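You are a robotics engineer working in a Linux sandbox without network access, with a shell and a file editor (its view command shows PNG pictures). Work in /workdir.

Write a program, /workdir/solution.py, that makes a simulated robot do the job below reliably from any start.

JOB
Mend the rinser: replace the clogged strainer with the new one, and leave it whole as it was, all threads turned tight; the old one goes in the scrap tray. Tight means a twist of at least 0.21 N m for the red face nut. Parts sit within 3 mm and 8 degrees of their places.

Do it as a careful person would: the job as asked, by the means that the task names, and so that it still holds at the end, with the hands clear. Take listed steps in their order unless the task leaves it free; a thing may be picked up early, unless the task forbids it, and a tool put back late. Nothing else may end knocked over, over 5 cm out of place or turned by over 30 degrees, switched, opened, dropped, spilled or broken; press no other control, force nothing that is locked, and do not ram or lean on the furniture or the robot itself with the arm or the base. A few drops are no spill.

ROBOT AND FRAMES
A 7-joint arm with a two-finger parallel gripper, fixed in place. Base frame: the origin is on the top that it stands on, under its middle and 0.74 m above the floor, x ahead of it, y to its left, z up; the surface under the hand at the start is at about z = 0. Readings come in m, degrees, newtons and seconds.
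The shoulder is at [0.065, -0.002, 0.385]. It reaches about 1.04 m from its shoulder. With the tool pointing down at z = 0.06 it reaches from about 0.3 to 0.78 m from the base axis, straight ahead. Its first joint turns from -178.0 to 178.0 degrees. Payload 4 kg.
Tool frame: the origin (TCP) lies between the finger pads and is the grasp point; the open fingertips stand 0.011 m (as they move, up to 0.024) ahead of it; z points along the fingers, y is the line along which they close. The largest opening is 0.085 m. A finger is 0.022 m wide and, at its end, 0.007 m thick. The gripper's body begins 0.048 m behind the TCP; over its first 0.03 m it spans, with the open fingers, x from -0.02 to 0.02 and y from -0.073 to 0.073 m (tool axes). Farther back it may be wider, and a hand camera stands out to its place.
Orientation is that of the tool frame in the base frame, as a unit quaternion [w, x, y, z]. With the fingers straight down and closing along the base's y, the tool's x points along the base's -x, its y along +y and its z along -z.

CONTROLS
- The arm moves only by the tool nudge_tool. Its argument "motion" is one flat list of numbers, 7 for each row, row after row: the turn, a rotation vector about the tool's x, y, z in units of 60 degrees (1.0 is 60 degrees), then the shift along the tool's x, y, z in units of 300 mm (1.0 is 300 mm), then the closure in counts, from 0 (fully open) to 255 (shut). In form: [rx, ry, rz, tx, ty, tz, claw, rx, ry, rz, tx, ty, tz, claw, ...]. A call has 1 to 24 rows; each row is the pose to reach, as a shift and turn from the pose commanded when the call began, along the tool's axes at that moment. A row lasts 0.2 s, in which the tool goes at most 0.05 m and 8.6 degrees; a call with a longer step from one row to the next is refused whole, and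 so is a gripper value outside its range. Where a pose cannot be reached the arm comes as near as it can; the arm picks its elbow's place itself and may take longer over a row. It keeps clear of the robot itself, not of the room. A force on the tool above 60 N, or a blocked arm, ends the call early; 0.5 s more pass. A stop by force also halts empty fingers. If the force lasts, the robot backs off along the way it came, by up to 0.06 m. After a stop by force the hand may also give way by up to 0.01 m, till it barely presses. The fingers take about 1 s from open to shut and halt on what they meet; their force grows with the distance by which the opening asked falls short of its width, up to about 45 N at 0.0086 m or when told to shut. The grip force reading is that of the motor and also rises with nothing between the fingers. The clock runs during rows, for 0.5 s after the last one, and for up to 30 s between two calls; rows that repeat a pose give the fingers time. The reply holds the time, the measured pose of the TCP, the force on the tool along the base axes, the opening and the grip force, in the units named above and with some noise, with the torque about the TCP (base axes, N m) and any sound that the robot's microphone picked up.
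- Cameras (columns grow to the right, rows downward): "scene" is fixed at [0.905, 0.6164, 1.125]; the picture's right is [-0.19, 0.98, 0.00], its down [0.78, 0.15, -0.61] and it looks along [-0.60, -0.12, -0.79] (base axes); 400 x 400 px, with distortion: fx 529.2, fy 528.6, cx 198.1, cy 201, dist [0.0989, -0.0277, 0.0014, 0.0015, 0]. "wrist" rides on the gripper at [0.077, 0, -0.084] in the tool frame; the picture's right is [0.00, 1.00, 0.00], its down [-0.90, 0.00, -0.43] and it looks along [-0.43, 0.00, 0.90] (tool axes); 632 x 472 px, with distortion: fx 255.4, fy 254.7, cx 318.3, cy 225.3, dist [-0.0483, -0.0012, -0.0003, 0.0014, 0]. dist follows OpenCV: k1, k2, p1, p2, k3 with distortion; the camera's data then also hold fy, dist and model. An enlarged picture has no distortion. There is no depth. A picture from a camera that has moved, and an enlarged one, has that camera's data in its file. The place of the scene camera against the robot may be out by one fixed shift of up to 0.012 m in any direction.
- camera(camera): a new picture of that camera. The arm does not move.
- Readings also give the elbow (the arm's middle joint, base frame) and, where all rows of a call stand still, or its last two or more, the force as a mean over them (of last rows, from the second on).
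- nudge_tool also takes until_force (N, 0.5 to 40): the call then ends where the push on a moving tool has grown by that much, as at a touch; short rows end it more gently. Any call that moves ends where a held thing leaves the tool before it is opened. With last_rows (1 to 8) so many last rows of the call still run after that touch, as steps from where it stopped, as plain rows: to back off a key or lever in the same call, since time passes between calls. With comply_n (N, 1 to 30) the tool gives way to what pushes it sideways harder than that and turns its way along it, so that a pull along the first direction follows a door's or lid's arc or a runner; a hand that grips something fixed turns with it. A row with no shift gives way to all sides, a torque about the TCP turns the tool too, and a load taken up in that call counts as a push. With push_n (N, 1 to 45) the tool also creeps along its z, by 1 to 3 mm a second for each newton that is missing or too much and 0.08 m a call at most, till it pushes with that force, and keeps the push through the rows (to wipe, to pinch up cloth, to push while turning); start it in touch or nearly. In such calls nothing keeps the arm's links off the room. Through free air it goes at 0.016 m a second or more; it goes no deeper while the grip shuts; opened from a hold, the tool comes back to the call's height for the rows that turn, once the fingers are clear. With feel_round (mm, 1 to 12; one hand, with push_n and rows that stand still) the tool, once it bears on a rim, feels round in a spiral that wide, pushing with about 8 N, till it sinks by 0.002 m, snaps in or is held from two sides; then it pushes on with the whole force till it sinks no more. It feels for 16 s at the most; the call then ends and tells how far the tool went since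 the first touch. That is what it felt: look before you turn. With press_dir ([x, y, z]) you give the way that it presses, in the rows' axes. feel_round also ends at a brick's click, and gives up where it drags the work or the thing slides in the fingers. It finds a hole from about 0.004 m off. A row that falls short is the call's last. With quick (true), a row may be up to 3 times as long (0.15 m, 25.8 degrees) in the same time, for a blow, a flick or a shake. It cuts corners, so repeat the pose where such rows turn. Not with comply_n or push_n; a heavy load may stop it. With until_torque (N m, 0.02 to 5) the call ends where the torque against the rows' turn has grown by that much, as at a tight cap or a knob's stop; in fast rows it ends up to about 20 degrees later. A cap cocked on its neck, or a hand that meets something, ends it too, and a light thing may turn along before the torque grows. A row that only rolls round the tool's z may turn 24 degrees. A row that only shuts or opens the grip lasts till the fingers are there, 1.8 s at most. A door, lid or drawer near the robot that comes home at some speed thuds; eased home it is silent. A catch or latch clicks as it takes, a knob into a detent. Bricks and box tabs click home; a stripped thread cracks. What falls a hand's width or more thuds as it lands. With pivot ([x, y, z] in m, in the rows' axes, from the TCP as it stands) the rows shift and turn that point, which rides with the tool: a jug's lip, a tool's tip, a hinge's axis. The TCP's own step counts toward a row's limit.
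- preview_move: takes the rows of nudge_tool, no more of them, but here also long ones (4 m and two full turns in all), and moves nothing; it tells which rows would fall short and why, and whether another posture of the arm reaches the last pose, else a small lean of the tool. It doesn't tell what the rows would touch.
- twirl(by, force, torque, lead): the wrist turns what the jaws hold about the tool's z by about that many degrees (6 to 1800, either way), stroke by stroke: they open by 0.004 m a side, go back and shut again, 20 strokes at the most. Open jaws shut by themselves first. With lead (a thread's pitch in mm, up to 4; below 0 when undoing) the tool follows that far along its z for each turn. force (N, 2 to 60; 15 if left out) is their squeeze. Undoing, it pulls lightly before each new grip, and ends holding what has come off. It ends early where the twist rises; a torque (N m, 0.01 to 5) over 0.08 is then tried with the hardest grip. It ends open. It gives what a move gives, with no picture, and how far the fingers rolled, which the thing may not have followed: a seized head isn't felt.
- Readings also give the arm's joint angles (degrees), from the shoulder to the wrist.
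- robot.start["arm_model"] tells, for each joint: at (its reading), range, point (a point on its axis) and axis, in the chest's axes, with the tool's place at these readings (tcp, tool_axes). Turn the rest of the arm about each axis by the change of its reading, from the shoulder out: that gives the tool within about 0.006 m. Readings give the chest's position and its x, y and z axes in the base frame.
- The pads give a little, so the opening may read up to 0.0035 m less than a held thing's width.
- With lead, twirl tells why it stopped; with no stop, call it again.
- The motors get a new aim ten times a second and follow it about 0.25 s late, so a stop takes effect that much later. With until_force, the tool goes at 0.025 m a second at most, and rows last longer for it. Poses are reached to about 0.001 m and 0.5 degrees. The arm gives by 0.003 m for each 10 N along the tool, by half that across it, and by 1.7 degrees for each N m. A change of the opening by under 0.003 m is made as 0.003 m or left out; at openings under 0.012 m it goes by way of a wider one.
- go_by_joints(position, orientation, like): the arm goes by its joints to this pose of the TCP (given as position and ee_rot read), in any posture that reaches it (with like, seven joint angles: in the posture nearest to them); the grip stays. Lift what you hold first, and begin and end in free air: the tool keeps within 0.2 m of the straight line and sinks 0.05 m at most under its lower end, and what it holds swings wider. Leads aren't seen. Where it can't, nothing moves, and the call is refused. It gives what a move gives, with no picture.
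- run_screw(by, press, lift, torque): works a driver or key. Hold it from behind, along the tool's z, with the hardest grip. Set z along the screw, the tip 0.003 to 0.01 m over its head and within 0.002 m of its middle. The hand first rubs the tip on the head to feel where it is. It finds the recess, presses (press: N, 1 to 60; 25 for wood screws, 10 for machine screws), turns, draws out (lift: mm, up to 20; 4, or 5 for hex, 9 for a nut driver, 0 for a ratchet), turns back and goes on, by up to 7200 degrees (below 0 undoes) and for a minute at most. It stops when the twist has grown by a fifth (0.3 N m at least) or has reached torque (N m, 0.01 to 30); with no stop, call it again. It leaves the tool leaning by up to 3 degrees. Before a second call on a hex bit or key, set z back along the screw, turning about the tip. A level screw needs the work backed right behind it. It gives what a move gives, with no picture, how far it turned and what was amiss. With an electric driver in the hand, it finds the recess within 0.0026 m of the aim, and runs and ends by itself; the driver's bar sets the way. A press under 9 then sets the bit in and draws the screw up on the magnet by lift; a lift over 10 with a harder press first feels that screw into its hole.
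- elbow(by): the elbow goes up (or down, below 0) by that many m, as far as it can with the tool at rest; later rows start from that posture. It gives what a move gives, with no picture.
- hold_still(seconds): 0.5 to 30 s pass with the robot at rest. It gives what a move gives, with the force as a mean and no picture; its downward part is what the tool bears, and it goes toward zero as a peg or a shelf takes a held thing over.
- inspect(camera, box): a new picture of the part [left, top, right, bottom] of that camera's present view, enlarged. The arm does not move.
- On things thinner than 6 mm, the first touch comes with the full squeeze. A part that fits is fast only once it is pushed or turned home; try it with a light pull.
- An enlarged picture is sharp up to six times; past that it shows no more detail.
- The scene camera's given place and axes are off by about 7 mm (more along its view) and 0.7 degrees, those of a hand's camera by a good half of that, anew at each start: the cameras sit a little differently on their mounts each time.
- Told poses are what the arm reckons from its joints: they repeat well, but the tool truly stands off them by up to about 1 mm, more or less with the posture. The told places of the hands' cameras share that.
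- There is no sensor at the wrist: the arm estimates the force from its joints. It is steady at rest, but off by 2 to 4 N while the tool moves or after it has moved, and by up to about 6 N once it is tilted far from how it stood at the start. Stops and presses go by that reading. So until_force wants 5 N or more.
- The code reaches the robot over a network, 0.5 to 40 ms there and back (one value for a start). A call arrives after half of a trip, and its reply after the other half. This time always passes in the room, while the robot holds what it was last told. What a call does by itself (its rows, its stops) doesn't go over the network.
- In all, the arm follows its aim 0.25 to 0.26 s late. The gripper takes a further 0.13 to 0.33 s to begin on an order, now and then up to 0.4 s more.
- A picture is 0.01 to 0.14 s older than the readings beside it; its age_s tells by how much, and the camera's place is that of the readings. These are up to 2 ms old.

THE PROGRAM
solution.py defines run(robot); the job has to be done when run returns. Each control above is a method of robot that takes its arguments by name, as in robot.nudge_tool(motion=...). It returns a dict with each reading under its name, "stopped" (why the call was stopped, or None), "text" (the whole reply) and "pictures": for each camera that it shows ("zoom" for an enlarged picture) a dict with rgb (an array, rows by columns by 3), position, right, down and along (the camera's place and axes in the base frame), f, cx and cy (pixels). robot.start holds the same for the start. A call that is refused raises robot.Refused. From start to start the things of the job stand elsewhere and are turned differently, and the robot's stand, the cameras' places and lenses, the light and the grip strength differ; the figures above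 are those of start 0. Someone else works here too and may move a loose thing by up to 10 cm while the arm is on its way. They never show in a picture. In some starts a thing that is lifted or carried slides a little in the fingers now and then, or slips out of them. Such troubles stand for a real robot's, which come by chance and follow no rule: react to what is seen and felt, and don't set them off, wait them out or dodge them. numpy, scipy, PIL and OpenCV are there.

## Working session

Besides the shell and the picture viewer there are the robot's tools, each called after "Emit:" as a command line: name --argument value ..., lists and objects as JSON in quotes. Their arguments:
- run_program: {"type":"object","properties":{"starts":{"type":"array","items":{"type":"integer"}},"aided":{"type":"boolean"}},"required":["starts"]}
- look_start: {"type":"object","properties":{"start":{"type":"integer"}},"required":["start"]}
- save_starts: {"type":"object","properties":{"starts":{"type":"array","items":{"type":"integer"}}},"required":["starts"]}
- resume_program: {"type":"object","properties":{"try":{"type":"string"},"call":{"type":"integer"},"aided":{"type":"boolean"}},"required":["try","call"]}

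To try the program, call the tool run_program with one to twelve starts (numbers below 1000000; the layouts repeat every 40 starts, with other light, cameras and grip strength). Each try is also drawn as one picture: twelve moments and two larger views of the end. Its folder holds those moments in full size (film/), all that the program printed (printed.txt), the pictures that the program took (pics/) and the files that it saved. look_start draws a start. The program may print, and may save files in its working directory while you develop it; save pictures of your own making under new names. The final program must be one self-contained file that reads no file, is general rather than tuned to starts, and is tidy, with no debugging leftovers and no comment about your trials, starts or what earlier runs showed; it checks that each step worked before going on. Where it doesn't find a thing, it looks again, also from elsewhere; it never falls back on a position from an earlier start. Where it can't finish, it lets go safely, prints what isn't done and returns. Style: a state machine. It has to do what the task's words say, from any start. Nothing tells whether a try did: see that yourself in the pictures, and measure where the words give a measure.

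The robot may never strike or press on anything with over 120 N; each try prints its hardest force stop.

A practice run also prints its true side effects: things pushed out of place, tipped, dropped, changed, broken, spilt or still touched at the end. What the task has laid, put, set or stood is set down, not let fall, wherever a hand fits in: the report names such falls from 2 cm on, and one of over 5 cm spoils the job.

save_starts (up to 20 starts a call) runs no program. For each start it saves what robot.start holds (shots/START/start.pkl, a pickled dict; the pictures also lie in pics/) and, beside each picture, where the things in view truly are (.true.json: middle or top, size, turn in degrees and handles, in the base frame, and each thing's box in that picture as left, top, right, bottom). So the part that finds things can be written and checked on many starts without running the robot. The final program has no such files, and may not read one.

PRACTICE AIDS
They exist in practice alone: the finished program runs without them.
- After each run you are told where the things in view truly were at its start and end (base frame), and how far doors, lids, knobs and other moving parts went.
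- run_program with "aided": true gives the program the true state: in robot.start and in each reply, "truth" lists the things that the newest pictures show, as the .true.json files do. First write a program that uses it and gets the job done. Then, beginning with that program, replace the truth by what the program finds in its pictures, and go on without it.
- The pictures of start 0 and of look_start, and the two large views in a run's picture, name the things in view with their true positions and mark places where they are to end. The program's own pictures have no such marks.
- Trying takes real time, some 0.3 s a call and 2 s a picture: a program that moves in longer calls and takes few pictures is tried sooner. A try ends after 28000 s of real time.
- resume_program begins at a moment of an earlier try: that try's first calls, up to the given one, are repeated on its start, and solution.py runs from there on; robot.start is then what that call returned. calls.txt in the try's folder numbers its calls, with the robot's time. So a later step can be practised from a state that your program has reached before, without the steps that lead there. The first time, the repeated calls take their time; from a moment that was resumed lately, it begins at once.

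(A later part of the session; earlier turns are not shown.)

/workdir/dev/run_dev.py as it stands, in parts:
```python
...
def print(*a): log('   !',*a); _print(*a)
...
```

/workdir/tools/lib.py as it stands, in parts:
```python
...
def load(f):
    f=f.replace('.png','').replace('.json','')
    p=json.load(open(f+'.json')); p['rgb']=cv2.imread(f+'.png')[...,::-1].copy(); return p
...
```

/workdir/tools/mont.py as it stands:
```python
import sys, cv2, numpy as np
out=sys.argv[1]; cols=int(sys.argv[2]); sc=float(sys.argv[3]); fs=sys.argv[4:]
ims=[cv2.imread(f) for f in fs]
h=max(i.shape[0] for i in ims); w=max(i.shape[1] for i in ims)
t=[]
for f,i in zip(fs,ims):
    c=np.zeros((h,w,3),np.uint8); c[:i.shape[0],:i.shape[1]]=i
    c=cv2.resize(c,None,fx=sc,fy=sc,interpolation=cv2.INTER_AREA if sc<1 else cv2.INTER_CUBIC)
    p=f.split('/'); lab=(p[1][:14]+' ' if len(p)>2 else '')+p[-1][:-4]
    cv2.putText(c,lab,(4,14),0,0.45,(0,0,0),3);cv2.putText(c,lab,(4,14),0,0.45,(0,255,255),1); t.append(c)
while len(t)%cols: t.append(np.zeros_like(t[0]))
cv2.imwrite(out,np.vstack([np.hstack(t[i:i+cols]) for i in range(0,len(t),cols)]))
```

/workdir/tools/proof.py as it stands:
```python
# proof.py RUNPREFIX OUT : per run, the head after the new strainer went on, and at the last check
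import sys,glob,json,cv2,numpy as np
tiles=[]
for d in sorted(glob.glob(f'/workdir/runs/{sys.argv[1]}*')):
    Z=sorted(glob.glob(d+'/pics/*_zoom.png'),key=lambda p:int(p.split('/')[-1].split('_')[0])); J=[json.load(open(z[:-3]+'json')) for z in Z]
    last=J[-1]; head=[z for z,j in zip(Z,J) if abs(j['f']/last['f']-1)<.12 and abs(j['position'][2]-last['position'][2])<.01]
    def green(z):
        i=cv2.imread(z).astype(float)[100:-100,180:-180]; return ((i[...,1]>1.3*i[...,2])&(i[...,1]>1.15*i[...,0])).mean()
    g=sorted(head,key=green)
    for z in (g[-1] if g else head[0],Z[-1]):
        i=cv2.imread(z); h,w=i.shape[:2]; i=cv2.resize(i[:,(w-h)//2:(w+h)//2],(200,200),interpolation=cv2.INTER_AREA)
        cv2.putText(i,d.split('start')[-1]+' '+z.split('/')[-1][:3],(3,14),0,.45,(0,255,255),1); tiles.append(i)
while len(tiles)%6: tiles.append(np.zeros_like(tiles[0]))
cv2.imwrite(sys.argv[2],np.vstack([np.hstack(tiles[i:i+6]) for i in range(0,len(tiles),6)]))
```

View /tmp/proof035.png

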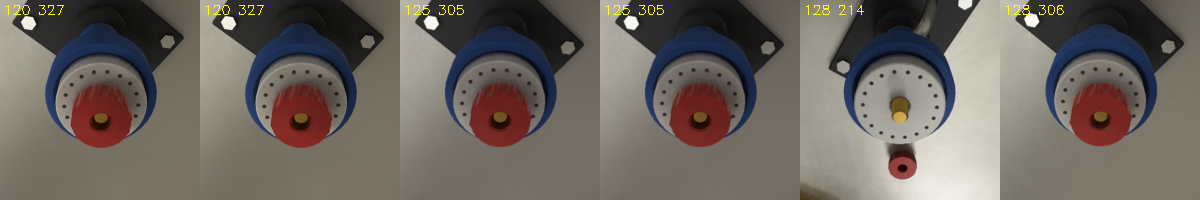

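Emit:
run_program --starts '[1012,1013,1014,1015,1016,1017,1018,1019,1020,1021,1022,1023]'

```text
start 1012: the program ran to its end; ended at 448 s after 276 calls; force stops 0; side effects: none; picture: runs/036_start1012/film.png
truly, at the start (base frame, m): new strainer middle [0.29, 0.671, 0.007], turned -36.0 degrees; blue bumper ring middle [0.184, 0.594, 0.116], turned 45.0 degrees; white spray face middle [0.184, 0.594, 0.129], turned 45.0 degrees; red face nut middle [0.184, 0.594, 0.144], turned 45.0 degrees; scrap tray top [-0.007, 0.389, 0.004], turned 45.0 degrees
truly, at the end (base frame, m): blue bumper ring middle [0.185, 0.595, 0.115], turned 44.0 degrees; white spray face middle [0.184, 0.594, 0.129], turned 44.0 degrees; red face nut middle [0.184, 0.594, 0.144], turned 76.0 degrees; clogged strainer middle [-0.007, 0.387, 0.011], turned 58.0 degrees; scrap tray top [-0.007, 0.389, 0.004], turned 45.0 degrees; scrap tray middle [-0.007, 0.389, 0.013], turned 45.0 degrees; brass thumb nut middle [-0.214, 0.125, 0.009], turned 45.0 degrees; brass thumb nut middle [-0.264, 0.167, 0.009], turned 45.0 degrees; brass thumb nut middle [-0.315, 0.209, 0.009], turned 45.0 degrees
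the rinser is mended

start 1013: the program ran to its end; ended at 434 s after 269 calls; force stops 0; side effects: none; picture: runs/036_start1013/film.png
truly, at the start (base frame, m): new strainer middle [0.785, 0.317, 0.007], turned 72.0 degrees; blue bumper ring middle [0.55, 0.29, 0.116], turned 0.0 degrees; white spray face middle [0.55, 0.29, 0.129], turned 0.0 degrees; red face nut middle [0.55, 0.29, 0.144], turned 0.0 degrees; scrap tray top [0.27, 0.28, 0.004], turned 0.0 degrees; scrap tray middle [0.27, 0.28, 0.013], turned 0.0 degrees; leaflet middle [0.542, 0.478, 0.133], turned -2.0 degrees
truly, at the end (base frame, m): blue bumper ring middle [0.55, 0.29, 0.115], turned -1.0 degrees; white spray face middle [0.55, 0.29, 0.129], turned -1.0 degrees; red face nut middle [0.55, 0.29, 0.144], turned -60.0 degrees; clogged strainer middle [0.27, 0.279, 0.011], turned 22.0 degrees; scrap tray top [0.27, 0.28, 0.004], turned 0.0 degrees; scrap tray middle [0.27, 0.28, 0.013], turned 0.0 degrees; leaflet middle [0.542, 0.478, 0.133], turned -2.0 degrees; brass thumb nut middle [-0.063, 0.24, 0.009], turned 0.0 degrees; brass thumb nut middle [-0.069, 0.305, 0.009], turned 0.0 degrees
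the rinser is mended

start 1014: the program ran to its end; ended at 443 s after 276 calls; force stops 0; side effects: none; picture: runs/036_start1014/film.png
truly, at the start (base frame, m): new strainer middle [0.114, 0.547, 0.007], turned 151.0 degrees; blue bumper ring middle [0.219, 0.629, 0.116], turned 45.0 degrees; white spray face middle [0.219, 0.629, 0.129], turned 45.0 degrees; red face nut middle [0.219, 0.629, 0.144], turned 45.0 degrees; scrap tray top [0.028, 0.424, 0.004], turned 45.0 degrees
truly, at the end (base frame, m): blue bumper ring middle [0.219, 0.63, 0.115], turned 44.0 degrees; white spray face middle [0.219, 0.629, 0.129], turned 44.0 degrees; red face nut middle [0.219, 0.629, 0.144], turned -109.0 degrees; clogged strainer middle [0.027, 0.425, 0.011], turned 78.0 degrees; scrap tray top [0.028, 0.424, 0.004], turned 45.0 degrees; scrap tray middle [0.028, 0.424, 0.013], turned 45.0 degrees; leaflet middle [-0.02, 0.703, 0.133], turned 50.0 degrees; brass thumb nut middle [-0.179, 0.161, 0.009], turned 45.0 degrees; brass thumb nut middle [-0.229, 0.202, 0.009], turned 45.0 degrees; brass thumb nut middle [-0.279, 0.244, 0.009], turned 45.0 degrees
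the rinser is mended

start 1015: the program ran to its end; ended at 436 s after 276 calls; force stops 0; side effects: none; picture: runs/036_start1015/film.png
truly, at the start (base frame, m): new strainer middle [0.211, 0.715, 0.007], turned -155.0 degrees; blue bumper ring middle [0.184, 0.594, 0.116], turned 45.0 degrees; white spray face middle [0.184, 0.594, 0.129], turned 45.0 degrees; red face nut middle [0.184, 0.594, 0.144], turned 45.0 degrees; scrap tray top [-0.007, 0.389, 0.004], turned 45.0 degrees; scrap tray middle [-0.007, 0.389, 0.013], turned 45.0 degrees; leaflet middle [0.04, 0.749, 0.133], turned 48.0 degrees; brass thumb nut middle [-0.315, 0.209, 0.009], turned 45.0 degrees; brass thumb nut middle [-0.264, 0.167, 0.009], turned 45.0 degrees
truly, at the end (base frame, m): blue bumper ring middle [0.184, 0.595, 0.115], turned 45.0 degrees; white spray face middle [0.184, 0.594, 0.129], turned 46.0 degrees; red face nut middle [0.184, 0.594, 0.144], turned 69.0 degrees; clogged strainer middle [-0.007, 0.388, 0.011], turned 54.0 degrees; scrap tray top [-0.007, 0.389, 0.004], turned 45.0 degrees; scrap tray middle [-0.007, 0.389, 0.013], turned 45.0 degrees; brass thumb nut middle [-0.214, 0.125, 0.009], turned 45.0 degrees; brass thumb nut middle [-0.264, 0.167, 0.009], turned 45.0 degrees; leaflet middle [0.04, 0.749, 0.133], turned 48.0 degrees; brass thumb nut middle [-0.315, 0.209, 0.009], turned 45.0 degrees
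the rinser is mended

start 1016: the program ran to its end; ended at 462 s after 298 calls; force stops 0; side effects: none; picture: runs/036_start1016/film.png
truly, at the start (base frame, m): new strainer middle [0.44, 0.229, 0.007], turned 46.0 degrees; blue bumper ring middle [0.5, 0.29, 0.116], turned 0.0 degrees; white spray face middle [0.5, 0.29, 0.129], turned 0.0 degrees; red face nut middle [0.5, 0.29, 0.144], turned 0.0 degrees; scrap tray top [0.22, 0.28, 0.004], turned 0.0 degrees
truly, at the end (base frame, m): blue bumper ring middle [0.5, 0.29, 0.115], turned 0.0 degrees; white spray face middle [0.5, 0.29, 0.129], turned 0.0 degrees; red face nut middle [0.5, 0.29, 0.144], turned -16.0 degrees; clogged strainer middle [0.219, 0.281, 0.011], turned 27.0 degrees; scrap tray top [0.22, 0.28, 0.004], turned 0.0 degrees; scrap tray middle [0.22, 0.28, 0.013], turned 0.0 degrees; leaflet middle [0.593, 0.501, 0.133], turned -8.0 degrees; brass thumb nut middle [-0.119, 0.305, 0.009], turned 0.0 degrees; brass thumb nut middle [-0.113, 0.24, 0.009], turned 0.0 degrees
the rinser is mended

start 1017: the program ran to its end; ended at 437 s after 267 calls; force stops 0; side effects: none; picture: runs/036_start1017/film.png
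truly, at the start (base frame, m): new strainer middle [0.306, 0.598, 0.007], turned 28.0 degrees; blue bumper ring middle [0.184, 0.665, 0.116], turned 45.0 degrees; white spray face middle [0.184, 0.665, 0.129], turned 45.0 degrees; red face nut middle [0.184, 0.665, 0.144], turned 45.0 degrees; scrap tray top [-0.007, 0.46, 0.004], turned 45.0 degrees; scrap tray middle [-0.007, 0.46, 0.013], turned 45.0 degrees
truly, at the end (base frame, m): blue bumper ring middle [0.184, 0.665, 0.115], turned 46.0 degrees; white spray face middle [0.184, 0.665, 0.129], turned 45.0 degrees; red face nut middle [0.184, 0.665, 0.144], turned 70.0 degrees; clogged strainer middle [-0.006, 0.458, 0.011], turned 63.0 degrees; scrap tray top [-0.007, 0.46, 0.004], turned 45.0 degrees; scrap tray middle [-0.007, 0.46, 0.013], turned 45.0 degrees; brass thumb nut middle [-0.214, 0.196, 0.009], turned 45.0 degrees; brass thumb nut middle [-0.265, 0.238, 0.009], turned 45.0 degrees; brass thumb nut middle [-0.315, 0.279, 0.009], turned 45.0 degrees; leaflet middle [0.086, 0.817, 0.133], turned 40.0 degrees
the rinser is mended

start 1018: the program ran to its end; ended at 435 s after 267 calls; force stops 0; side effects: none; picture: runs/036_start1018/film.png
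truly, at the start (base frame, m): new strainer middle [0.844, 0.284, 0.007], turned 73.0 degrees; blue bumper ring middle [0.65, 0.29, 0.116], turned 0.0 degrees; white spray face middle [0.65, 0.29, 0.129], turned 0.0 degrees; red face nut middle [0.65, 0.29, 0.144], turned 0.0 degrees; scrap tray top [0.37, 0.28, 0.004], turned 0.0 degrees; scrap tray middle [0.37, 0.28, 0.013], turned 0.0 degrees; leaflet middle [0.667, 0.478, 0.133], turned -10.0 degrees
truly, at the end (base frame, m): blue bumper ring middle [0.65, 0.29, 0.115], turned -3.0 degrees; white spray face middle [0.65, 0.29, 0.129], turned -3.0 degrees; red face nut middle [0.65, 0.29, 0.144], turned 37.0 degrees; clogged strainer middle [0.37, 0.278, 0.011], turned 31.0 degrees; scrap tray top [0.37, 0.28, 0.004], turned 0.0 degrees; scrap tray middle [0.37, 0.28, 0.013], turned 0.0 degrees; brass thumb nut middle [0.031, 0.305, 0.009], turned 0.0 degrees; leaflet middle [0.667, 0.478, 0.133], turned -10.0 degrees; brass thumb nut middle [0.025, 0.37, 0.009], turned 0.0 degrees
the rinser is mended

start 1019: the program ran to its end; ended at 486 s after 308 calls; force stops 0; side effects: none; picture: runs/036_start1019/film.png
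truly, at the start (base frame, m): new strainer middle [0.405, 0.122, 0.007], turned -27.0 degrees; blue bumper ring middle [0.34, 0.4, 0.116], turned -90.0 degrees; white spray face middle [0.34, 0.4, 0.129], turned -90.0 degrees; red face nut middle [0.34, 0.4, 0.144], turned -90.0 degrees; scrap tray top [0.33, 0.68, 0.004], turned -90.0 degrees
truly, at the end (base frame, m): blue bumper ring middle [0.34, 0.4, 0.115], turned -91.0 degrees; white spray face middle [0.34, 0.4, 0.129], turned -90.0 degrees; red face nut middle [0.34, 0.4, 0.144], turned -59.0 degrees; clogged strainer middle [0.33, 0.681, 0.011], turned -120.0 degrees; scrap tray top [0.33, 0.68, 0.004], turned -90.0 degrees; scrap tray middle [0.33, 0.68, 0.013], turned -90.0 degrees; leaflet middle [0.513, 0.447, 0.133], turned -96.0 degrees
the rinser is mended

start 1020: the program ran to its end; ended at 463 s after 294 calls; force stops 0; side effects: none; picture: runs/036_start1020/film.png
truly, at the start (base frame, m): new strainer middle [0.39, 0.679, 0.007], turned 39.0 degrees; blue bumper ring middle [0.184, 0.665, 0.116], turned 45.0 degrees; white spray face middle [0.184, 0.665, 0.129], turned 45.0 degrees; red face nut middle [0.184, 0.665, 0.144], turned 45.0 degrees; scrap tray top [-0.007, 0.46, 0.004], turned 45.0 degrees; scrap tray middle [-0.007, 0.46, 0.013], turned 45.0 degrees; leaflet middle [0.051, 0.772, 0.133], turned 46.0 degrees
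truly, at the end (base frame, m): blue bumper ring middle [0.184, 0.665, 0.115], turned 45.0 degrees; white spray face middle [0.184, 0.665, 0.129], turned 45.0 degrees; red face nut middle [0.184, 0.665, 0.144], turned -53.0 degrees; clogged strainer middle [-0.006, 0.457, 0.011], turned 63.0 degrees; scrap tray top [-0.007, 0.46, 0.004], turned 45.0 degrees; scrap tray middle [-0.007, 0.46, 0.013], turned 45.0 degrees; leaflet middle [0.051, 0.772, 0.133], turned 46.0 degrees; brass thumb nut middle [-0.214, 0.196, 0.009], turned 45.0 degrees; brass thumb nut middle [-0.264, 0.238, 0.009], turned 45.0 degrees; brass thumb nut middle [-0.315, 0.279, 0.009], turned 45.0 degrees
pick_up: the fingers didn't meet the face nut
the rinser is mended

start 1021: the program ran to its end; ended at 455 s after 278 calls; force stops 0; side effects: none; picture: runs/036_start1021/film.png
truly, at the start (base frame, m): new strainer middle [0.261, 0.776, 0.007], turned 142.0 degrees; blue bumper ring middle [0.184, 0.665, 0.116], turned 45.0 degrees; white spray face middle [0.184, 0.665, 0.129], turned 45.0 degrees; red face nut middle [0.184, 0.665, 0.144], turned 45.0 degrees; scrap tray top [-0.007, 0.46, 0.004], turned 45.0 degrees; scrap tray middle [-0.007, 0.46, 0.013], turned 45.0 degrees
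truly, at the end (base frame, m): blue bumper ring middle [0.184, 0.665, 0.115], turned 46.0 degrees; white spray face middle [0.184, 0.665, 0.129], turned 46.0 degrees; red face nut middle [0.184, 0.665, 0.144], turned 68.0 degrees; clogged strainer middle [-0.006, 0.458, 0.011], turned 63.0 degrees; scrap tray top [-0.007, 0.46, 0.004], turned 45.0 degrees; scrap tray middle [-0.007, 0.46, 0.013], turned 45.0 degrees; brass thumb nut middle [-0.214, 0.196, 0.009], turned 45.0 degrees; brass thumb nut middle [-0.265, 0.238, 0.009], turned 45.0 degrees; leaflet middle [0.025, 0.821, 0.133], turned 44.0 degrees; brass thumb nut middle [-0.315, 0.279, 0.009], turned 45.0 degrees
the rinser is mended

start 1022: the program ran to its end; ended at 410 s after 272 calls; force stops 0; side effects: none; picture: runs/036_start1022/film.png
truly, at the start (base frame, m): new strainer middle [0.413, 0.274, 0.007], turned 121.0 degrees; blue bumper ring middle [0.45, 0.11, 0.116], turned -180.0 degrees; white spray face middle [0.45, 0.11, 0.129], turned -180.0 degrees; red face nut middle [0.45, 0.11, 0.144], turned -180.0 degrees; scrap tray top [0.73, 0.12, 0.004], turned 180.0 degrees; leaflet middle [0.389, -0.053, 0.133], turned 175.0 degrees
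truly, at the end (base frame, m): blue bumper ring middle [0.45, 0.109, 0.115], turned -179.0 degrees; white spray face middle [0.45, 0.11, 0.129], turned -179.0 degrees; red face nut middle [0.45, 0.11, 0.144], turned 46.0 degrees; clogged strainer middle [0.728, 0.118, 0.011], turned -140.0 degrees; scrap tray top [0.73, 0.12, 0.004], turned -180.0 degrees; scrap tray middle [0.73, 0.12, 0.013], turned -180.0 degrees; leaflet middle [0.389, -0.053, 0.133], turned 175.0 degrees
the rinser is mended

start 1023: the program ran to its end; ended at 430 s after 267 calls; force stops 0; side effects: none; picture: runs/036_start1023/film.png
truly, at the start (base frame, m): new strainer middle [0.365, -0.142, 0.007], turned 12.0 degrees; blue bumper ring middle [0.523, 0.042, 0.116], turned -135.0 degrees; white spray face middle [0.523, 0.042, 0.129], turned -135.0 degrees; red face nut middle [0.523, 0.042, 0.144], turned -135.0 degrees; scrap tray top [0.714, 0.247, 0.004], turned -135.0 degrees; leaflet middle [0.605, -0.171, 0.133], turned -126.0 degrees
truly, at the end (base frame, m): blue bumper ring middle [0.524, 0.042, 0.115], turned -135.0 degrees; white spray face middle [0.523, 0.043, 0.129], turned -135.0 degrees; red face nut middle [0.523, 0.042, 0.144], turned 95.0 degrees; clogged strainer middle [0.713, 0.249, 0.011], turned -149.0 degrees; scrap tray top [0.714, 0.247, 0.004], turned -135.0 degrees; scrap tray middle [0.714, 0.247, 0.013], turned -135.0 degrees
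the rinser is mended
```

```bash
cd /workdir; F=""; for s in 120:235 125:213 128:214; do d=runs/035_start${s%:*}; n=${s#*:}; F="$F $(ls $d/pics/*_zoom.png | awk -F/ -v n=$n '{k=$4+0; if (k<n-22) print}' | tail -5)"; done; python3 tools/mont.py /tmp/m.png 5 0.38 $F; python3 - <<'EOF'
import glob,json
for s in (120,125,128):
    for z in sorted(glob.glob(f'/workdir/runs/035_start{s}/pics/*_zoom.json'))[-16:]:
        j=json.load(open(z)); print(z.split('/')[-1][:3],round(j['f']),round(j['position'][2],3),end=' | ')
    print()
EOF
```

```text
193 1032 0.283 | 197 1031 0.278 | 206 843 0.296 | 209 1342 0.284 | 213 755 0.147 | 220 1512 0.266 | 221 633 0.266 | 226 633 0.243 | 235 825 0.284 | 237 825 0.284 | 240 1527 0.284 | 244 1287 0.151 | 251 1512 0.27 | 252 1164 0.27 | 256 1172 0.266 | 327 826 0.284 | 
169 1033 0.286 | 173 1033 0.282 | 182 819 0.296 | 185 1334 0.285 | 189 738 0.147 | 196 1510 0.266 | 197 611 0.266 | 202 610 0.243 | 213 808 0.284 | 215 808 0.284 | 218 1510 0.283 | 221 1259 0.15 | 229 1508 0.27 | 230 1132 0.27 | 234 1122 0.264 | 305 802 0.283 | 
170 1000 0.282 | 174 1004 0.277 | 183 825 0.296 | 186 1322 0.283 | 190 740 0.147 | 197 1508 0.267 | 198 617 0.267 | 203 615 0.244 | 214 805 0.284 | 216 805 0.284 | 219 1510 0.284 | 222 1259 0.15 | 230 1508 0.271 | 231 1131 0.27 | 235 1131 0.265 | 306 808 0.284 | 
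```

View /tmp/m.png

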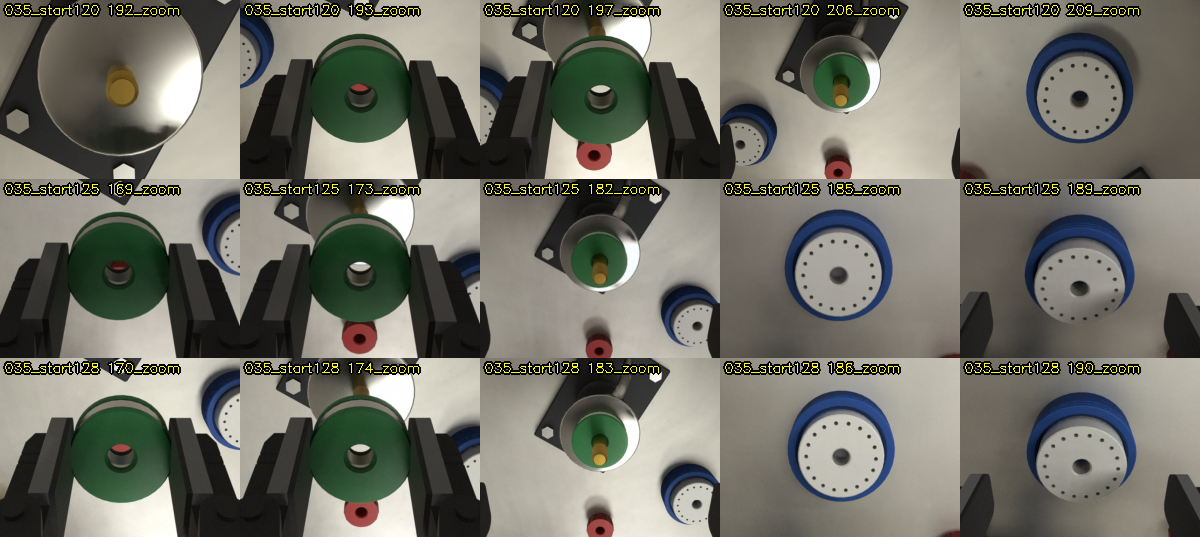

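```bash
cd /workdir && d=runs/036_start1020; ls $d/pics/*.png | awk -F/ '{k=$4+0; if (k>215 && k<290) printf "%s ", $4}'; echo; python3 tools/mont.py /tmp/m2.png 5 0.38 $(ls $d/pics/*.png | awk -F/ '{k=$4+0; if (k>215 && k<290) print}' | head -15)
```

```text
217_zoom.png 220_zoom.png 227_zoom.png 229_wrist.png 232_wrist.png 233_zoom.png 236_wrist.png 237_zoom.png 241_wrist.png 242_zoom.png 245_zoom.png 248_zoom.png 256_zoom.png 257_zoom.png 261_zoom.png 
```

View /tmp/m2.png

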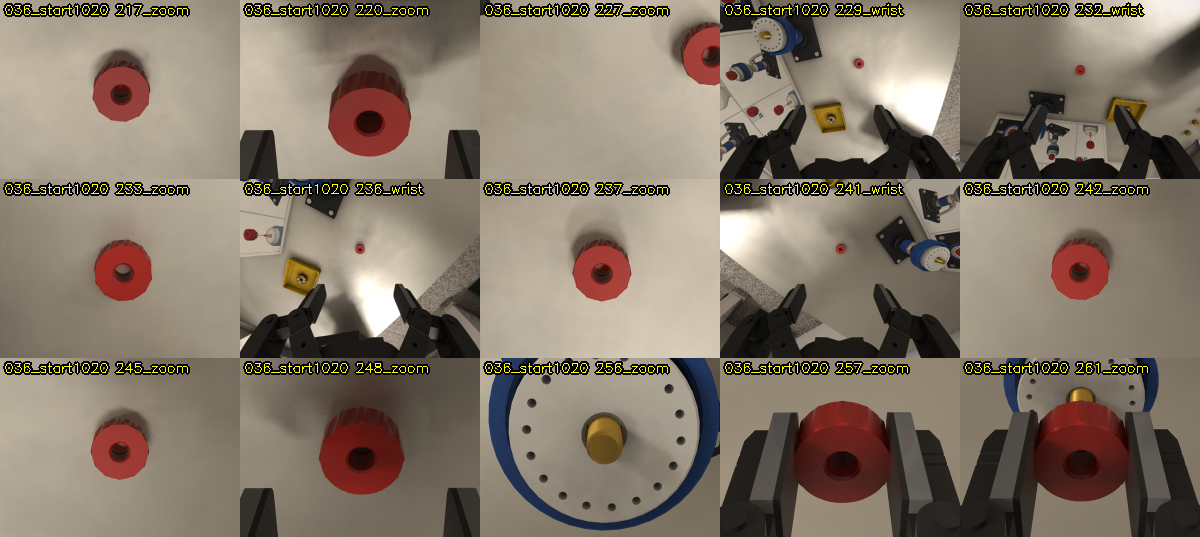

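Emit:
run_program --starts '[2024,2025,2026,2027,2028,2029,2030,2031,2032,2033,2034,2035]'

```text
start 2024: the program ran to its end; ended at 461 s after 304 calls; force stops 0; side effects: none; picture: runs/037_start2024/film.png
truly, at the start (base frame, m): new strainer middle [0.422, -0.051, 0.007], turned 175.0 degrees; blue bumper ring middle [0.523, 0.042, 0.116], turned -135.0 degrees; white spray face middle [0.523, 0.042, 0.129], turned -135.0 degrees; red face nut middle [0.523, 0.042, 0.144], turned -135.0 degrees; scrap tray top [0.714, 0.247, 0.004], turned -135.0 degrees; leaflet middle [0.614, -0.142, 0.133], turned -142.0 degrees
truly, at the end (base frame, m): blue bumper ring middle [0.524, 0.042, 0.115], turned -135.0 degrees; white spray face middle [0.524, 0.042, 0.129], turned -136.0 degrees; red face nut middle [0.523, 0.042, 0.144], turned 94.0 degrees; clogged strainer middle [0.711, 0.248, 0.011], turned -149.0 degrees; scrap tray top [0.714, 0.247, 0.004], turned -135.0 degrees; scrap tray middle [0.714, 0.247, 0.013], turned -135.0 degrees; leaflet middle [0.614, -0.142, 0.133], turned -142.0 degrees
pick_up: the fingers didn't meet the new strainer
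the rinser is mended

start 2025: the program ran to its end; ended at 440 s after 277 calls; force stops 0; side effects: none; picture: runs/037_start2025/film.png
truly, at the start (base frame, m): new strainer middle [0.71, 0.334, 0.007], turned -153.0 degrees; blue bumper ring middle [0.55, 0.34, 0.116], turned 0.0 degrees; white spray face middle [0.55, 0.34, 0.129], turned 0.0 degrees; red face nut middle [0.55, 0.34, 0.144], turned 0.0 degrees; scrap tray top [0.27, 0.33, 0.004], turned 0.0 degrees; scrap tray middle [0.27, 0.33, 0.013], turned 0.0 degrees
truly, at the end (base frame, m): blue bumper ring middle [0.55, 0.34, 0.115], turned 1.0 degrees; white spray face middle [0.55, 0.34, 0.129], turned 1.0 degrees; red face nut middle [0.55, 0.34, 0.144], turned -68.0 degrees; clogged strainer middle [0.27, 0.328, 0.011], turned 22.0 degrees; scrap tray top [0.27, 0.33, 0.004], turned 0.0 degrees; scrap tray middle [0.27, 0.33, 0.013], turned 0.0 degrees; leaflet middle [0.508, 0.55, 0.133], turned -1.0 degrees; brass thumb nut middle [-0.063, 0.29, 0.009], turned 0.0 degrees; brass thumb nut middle [-0.069, 0.355, 0.009], turned 0.0 degrees; brass thumb nut middle [-0.075, 0.42, 0.009], turned 0.0 degrees
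the rinser is mended

start 2026: the program ran to its end; ended at 443 s after 265 calls; force stops 0; side effects: none; picture: runs/037_start2026/film.png
truly, at the start (base frame, m): new strainer middle [0.382, 0.635, 0.007], turned 113.0 degrees; blue bumper ring middle [0.254, 0.665, 0.116], turned 45.0 degrees; white spray face middle [0.254, 0.665, 0.129], turned 45.0 degrees; red face nut middle [0.254, 0.665, 0.144], turned 45.0 degrees; scrap tray top [0.064, 0.46, 0.004], turned 45.0 degrees
truly, at the end (base frame, m): blue bumper ring middle [0.254, 0.665, 0.115], turned 44.0 degrees; white spray face middle [0.255, 0.665, 0.129], turned 44.0 degrees; red face nut middle [0.254, 0.665, 0.144], turned 49.0 degrees; clogged strainer middle [0.063, 0.461, 0.011], turned 76.0 degrees; scrap tray top [0.064, 0.46, 0.004], turned 45.0 degrees; scrap tray middle [0.064, 0.46, 0.013], turned 45.0 degrees; brass thumb nut middle [-0.144, 0.196, 0.009], turned 45.0 degrees; brass thumb nut middle [-0.194, 0.238, 0.009], turned 45.0 degrees; brass thumb nut middle [-0.244, 0.279, 0.009], turned 45.0 degrees
the rinser is mended

start 2027: the program ran to its end; ended at 432 s after 268 calls; force stops 0; side effects: none; picture: runs/037_start2027/film.png
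truly, at the start (base frame, m): new strainer middle [0.357, 0.535, 0.007], turned -8.0 degrees; blue bumper ring middle [0.184, 0.665, 0.116], turned 45.0 degrees; white spray face middle [0.184, 0.665, 0.129], turned 45.0 degrees; red face nut middle [0.184, 0.665, 0.144], turned 45.0 degrees; scrap tray top [-0.007, 0.46, 0.004], turned 45.0 degrees; scrap tray middle [-0.007, 0.46, 0.013], turned 45.0 degrees
truly, at the end (base frame, m): blue bumper ring middle [0.183, 0.664, 0.115], turned 46.0 degrees; white spray face middle [0.183, 0.665, 0.129], turned 46.0 degrees; red face nut middle [0.184, 0.665, 0.144], turned 69.0 degrees; clogged strainer middle [-0.007, 0.456, 0.011], turned 64.0 degrees; scrap tray top [-0.007, 0.46, 0.004], turned 45.0 degrees; scrap tray middle [-0.007, 0.46, 0.013], turned 45.0 degrees; brass thumb nut middle [-0.214, 0.196, 0.009], turned 45.0 degrees; brass thumb nut middle [-0.265, 0.238, 0.009], turned 45.0 degrees; leaflet middle [0.029, 0.813, 0.133], turned 51.0 degrees; brass thumb nut middle [-0.315, 0.279, 0.009], turned 45.0 degrees
the rinser is mended

start 2028: the program ran to its end; ended at 432 s after 278 calls; force stops 0; side effects: none; picture: runs/037_start2028/film.png
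truly, at the start (base frame, m): new strainer middle [0.32, 0.76, 0.007], turned -130.0 degrees; blue bumper ring middle [0.184, 0.594, 0.116], turned 45.0 degrees; white spray face middle [0.184, 0.594, 0.129], turned 45.0 degrees; red face nut middle [0.184, 0.594, 0.144], turned 45.0 degrees; scrap tray top [-0.007, 0.389, 0.004], turned 45.0 degrees; scrap tray middle [-0.007, 0.389, 0.013], turned 45.0 degrees
truly, at the end (base frame, m): blue bumper ring middle [0.184, 0.594, 0.115], turned 45.0 degrees; white spray face middle [0.184, 0.594, 0.129], turned 45.0 degrees; red face nut middle [0.184, 0.594, 0.144], turned -21.0 degrees; clogged strainer middle [-0.009, 0.389, 0.011], turned 67.0 degrees; scrap tray top [-0.007, 0.389, 0.004], turned 45.0 degrees; scrap tray middle [-0.007, 0.389, 0.013], turned 45.0 degrees; brass thumb nut middle [-0.214, 0.125, 0.009], turned 45.0 degrees; brass thumb nut middle [-0.264, 0.167, 0.009], turned 45.0 degrees; brass thumb nut middle [-0.315, 0.209, 0.009], turned 45.0 degrees
the rinser is mended

start 2029: the program ran to its end; ended at 465 s after 293 calls; force stops 0; side effects: none; picture: runs/037_start2029/film.png
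truly, at the start (base frame, m): new strainer middle [0.319, 0.522, 0.007], turned 163.0 degrees; blue bumper ring middle [0.254, 0.594, 0.116], turned 45.0 degrees; white spray face middle [0.254, 0.594, 0.129], turned 45.0 degrees; red face nut middle [0.254, 0.594, 0.144], turned 45.0 degrees; scrap tray top [0.064, 0.389, 0.004], turned 45.0 degrees; scrap tray middle [0.064, 0.389, 0.013], turned 45.0 degrees
truly, at the end (base frame, m): blue bumper ring middle [0.254, 0.595, 0.115], turned 39.0 degrees; white spray face middle [0.254, 0.594, 0.129], turned 35.0 degrees; red face nut middle [0.254, 0.594, 0.144], turned 81.0 degrees; clogged strainer middle [0.065, 0.386, 0.011], turned 77.0 degrees; scrap tray top [0.064, 0.389, 0.004], turned 45.0 degrees; scrap tray middle [0.064, 0.389, 0.013], turned 45.0 degrees; brass thumb nut middle [-0.194, 0.167, 0.009], turned 45.0 degrees; brass thumb nut middle [-0.244, 0.209, 0.009], turned 45.0 degrees
the bumper ring slipped out; looking for it
the rinser is mended

start 2030: the program ran to its end; ended at 445 s after 289 calls; force stops 0; side effects: none; picture: runs/037_start2030/film.png
truly, at the start (base frame, m): new strainer middle [0.517, -0.16, 0.007], turned 44.0 degrees; blue bumper ring middle [0.523, 0.042, 0.116], turned -135.0 degrees; white spray face middle [0.523, 0.042, 0.129], turned -135.0 degrees; red face nut middle [0.523, 0.042, 0.144], turned -135.0 degrees; scrap tray top [0.714, 0.247, 0.004], turned -135.0 degrees; leaflet middle [0.757, -0.017, 0.133], turned -137.0 degrees
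truly, at the end (base frame, m): blue bumper ring middle [0.524, 0.042, 0.115], turned -137.0 degrees; white spray face middle [0.524, 0.042, 0.129], turned -137.0 degrees; red face nut middle [0.523, 0.042, 0.144], turned 91.0 degrees; clogged strainer middle [0.711, 0.248, 0.011], turned -149.0 degrees; scrap tray top [0.714, 0.247, 0.004], turned -135.0 degrees; scrap tray middle [0.714, 0.247, 0.013], turned -135.0 degrees; leaflet middle [0.757, -0.017, 0.133], turned -137.0 degrees
the rinser is mended

start 2031: the program ran to its end; ended at 448 s after 278 calls; force stops 0; side effects: none; picture: runs/037_start2031/film.png
truly, at the start (base frame, m): new strainer middle [0.33, 0.794, 0.007], turned -78.0 degrees; blue bumper ring middle [0.219, 0.629, 0.116], turned 45.0 degrees; white spray face middle [0.219, 0.629, 0.129], turned 45.0 degrees; red face nut middle [0.219, 0.629, 0.144], turned 45.0 degrees; scrap tray top [0.028, 0.424, 0.004], turned 45.0 degrees; scrap tray middle [0.028, 0.424, 0.013], turned 45.0 degrees; leaflet middle [0.022, 0.727, 0.133], turned 49.0 degrees; brass thumb nut middle [-0.229, 0.202, 0.009], turned 45.0 degrees; brass thumb nut middle [-0.279, 0.244, 0.009], turned 45.0 degrees
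truly, at the end (base frame, m): blue bumper ring middle [0.22, 0.63, 0.115], turned 44.0 degrees; white spray face middle [0.219, 0.629, 0.129], turned 43.0 degrees; red face nut middle [0.219, 0.629, 0.144], turned 72.0 degrees; clogged strainer middle [0.027, 0.425, 0.011], turned 78.0 degrees; scrap tray top [0.028, 0.424, 0.004], turned 45.0 degrees; scrap tray middle [0.028, 0.424, 0.013], turned 45.0 degrees; leaflet middle [0.022, 0.727, 0.133], turned 49.0 degrees; brass thumb nut middle [-0.179, 0.161, 0.009], turned 45.0 degrees; brass thumb nut middle [-0.229, 0.202, 0.009], turned 45.0 degrees; brass thumb nut middle [-0.279, 0.244, 0.009], turned 45.0 degrees
the rinser is mended

start 2032: the program ran to its end; ended at 430 s after 271 calls; force stops 0; side effects: none; picture: runs/037_start2032/film.png
truly, at the start (base frame, m): new strainer middle [0.617, 0.205, 0.007], turned -176.0 degrees; blue bumper ring middle [0.55, 0.34, 0.116], turned 0.0 degrees; white spray face middle [0.55, 0.34, 0.129], turned 0.0 degrees; red face nut middle [0.55, 0.34, 0.144], turned 0.0 degrees; scrap tray top [0.27, 0.33, 0.004], turned 0.0 degrees; scrap tray middle [0.27, 0.33, 0.013], turned 0.0 degrees
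truly, at the end (base frame, m): blue bumper ring middle [0.55, 0.34, 0.115], turned 1.0 degrees; white spray face middle [0.55, 0.34, 0.129], turned 1.0 degrees; red face nut middle [0.55, 0.34, 0.144], turned -74.0 degrees; clogged strainer middle [0.27, 0.328, 0.011], turned 22.0 degrees; scrap tray top [0.27, 0.33, 0.004], turned 0.0 degrees; scrap tray middle [0.27, 0.33, 0.013], turned 0.0 degrees; brass thumb nut middle [-0.063, 0.29, 0.009], turned 0.0 degrees; brass thumb nut middle [-0.069, 0.355, 0.009], turned 0.0 degrees; brass thumb nut middle [-0.075, 0.42, 0.009], turned 0.0 degrees
the rinser is mended

start 2033: the program ran to its end; ended at 481 s after 297 calls; force stops 0; side effects: none; picture: runs/037_start2033/film.png
truly, at the start (base frame, m): new strainer middle [0.424, 0.662, 0.007], turned -63.0 degrees; blue bumper ring middle [0.219, 0.629, 0.116], turned 45.0 degrees; white spray face middle [0.219, 0.629, 0.129], turned 45.0 degrees; red face nut middle [0.219, 0.629, 0.144], turned 45.0 degrees; scrap tray top [0.028, 0.424, 0.004], turned 45.0 degrees; scrap tray middle [0.028, 0.424, 0.013], turned 45.0 degrees; leaflet middle [0.062, 0.704, 0.133], turned 47.0 degrees
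truly, at the end (base frame, m): blue bumper ring middle [0.219, 0.63, 0.115], turned 45.0 degrees; white spray face middle [0.219, 0.63, 0.129], turned 44.0 degrees; red face nut middle [0.219, 0.629, 0.144], turned -15.0 degrees; clogged strainer middle [0.028, 0.423, 0.011], turned 88.0 degrees; scrap tray top [0.028, 0.424, 0.004], turned 45.0 degrees; scrap tray middle [0.028, 0.424, 0.013], turned 45.0 degrees; leaflet middle [0.062, 0.704, 0.133], turned 47.0 degrees; brass thumb nut middle [-0.179, 0.16, 0.009], turned 45.0 degrees; brass thumb nut middle [-0.229, 0.202, 0.009], turned 45.0 degrees; brass thumb nut middle [-0.279, 0.244, 0.009], turned 45.0 degrees
the clogged strainer slipped out; looking for it
the rinser is mended

start 2034: the program ran to its end; ended at 437 s after 269 calls; force stops 0; side effects: none; picture: runs/037_start2034/film.png
truly, at the start (base frame, m): new strainer middle [0.391, 0.741, 0.007], turned 20.0 degrees; blue bumper ring middle [0.219, 0.629, 0.116], turned 45.0 degrees; white spray face middle [0.219, 0.629, 0.129], turned 45.0 degrees; red face nut middle [0.219, 0.629, 0.144], turned 45.0 degrees; scrap tray top [0.028, 0.424, 0.004], turned 45.0 degrees; scrap tray middle [0.028, 0.424, 0.013], turned 45.0 degrees; leaflet middle [0.016, 0.746, 0.133], turned 45.0 degrees
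truly, at the end (base frame, m): blue bumper ring middle [0.219, 0.629, 0.115], turned 44.0 degrees; white spray face middle [0.219, 0.63, 0.129], turned 44.0 degrees; red face nut middle [0.219, 0.629, 0.144], turned 77.0 degrees; clogged strainer middle [0.027, 0.424, 0.011], turned 79.0 degrees; scrap tray top [0.028, 0.424, 0.004], turned 45.0 degrees; scrap tray middle [0.028, 0.424, 0.013], turned 45.0 degrees; leaflet middle [0.016, 0.746, 0.133], turned 45.0 degrees; brass thumb nut middle [-0.179, 0.16, 0.009], turned 45.0 degrees; brass thumb nut middle [-0.229, 0.202, 0.009], turned 45.0 degrees; brass thumb nut middle [-0.279, 0.244, 0.009], turned 45.0 degrees
the rinser is mended

start 2035: the program ran to its end; ended at 440 s after 276 calls; force stops 0; side effects: none; picture: runs/037_start2035/film.png
truly, at the start (base frame, m): new strainer middle [0.129, 0.501, 0.007], turned 154.0 degrees; blue bumper ring middle [0.219, 0.629, 0.116], turned 45.0 degrees; white spray face middle [0.219, 0.629, 0.129], turned 45.0 degrees; red face nut middle [0.219, 0.629, 0.144], turned 45.0 degrees; scrap tray top [0.028, 0.424, 0.004], turned 45.0 degrees
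truly, at the end (base frame, m): blue bumper ring middle [0.22, 0.629, 0.115], turned 44.0 degrees; white spray face middle [0.22, 0.63, 0.129], turned 46.0 degrees; red face nut middle [0.219, 0.629, 0.144], turned -4.0 degrees; clogged strainer middle [0.028, 0.426, 0.011], turned 79.0 degrees; scrap tray top [0.028, 0.424, 0.004], turned 45.0 degrees; scrap tray middle [0.028, 0.424, 0.013], turned 45.0 degrees; brass thumb nut middle [-0.179, 0.161, 0.009], turned 45.0 degrees; brass thumb nut middle [-0.229, 0.202, 0.009], turned 45.0 degrees; brass thumb nut middle [-0.279, 0.244, 0.009], turned 45.0 degrees
the rinser is mended
```

```bash
cd /workdir; sed -i "s/abs(j\['position'\]\[2\]-last\['position'\]\[2\])<.01/abs(j['position'][2]-last['position'][2])<.018/" tools/proof.py; python3 tools/proof.py 036 /tmp/a.png; python3 tools/proof.py 037 /tmp/b.png; python3 -c "
import cv2,numpy as np
cv2.imwrite('/tmp/proof.png',cv2.resize(np.hstack([cv2.imread('/tmp/a.png'),cv2.imread('/tmp/b.png')]),None,fx=.66,fy=.66,interpolation=cv2.INTER_AREA))"
python3 tools/mont.py /tmp/m2.png 6 0.33 $(ls runs/037_start2033/pics/*.png | awk -F/ '{k=$4+0; if (k>122 && k<185) print}' | head -12) $(ls runs/037_start2029/pics/*.png | awk -F/ '{k=$4+0; if (k>100 && k<160) print}' | head -12)
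```

```text
(no output)
```

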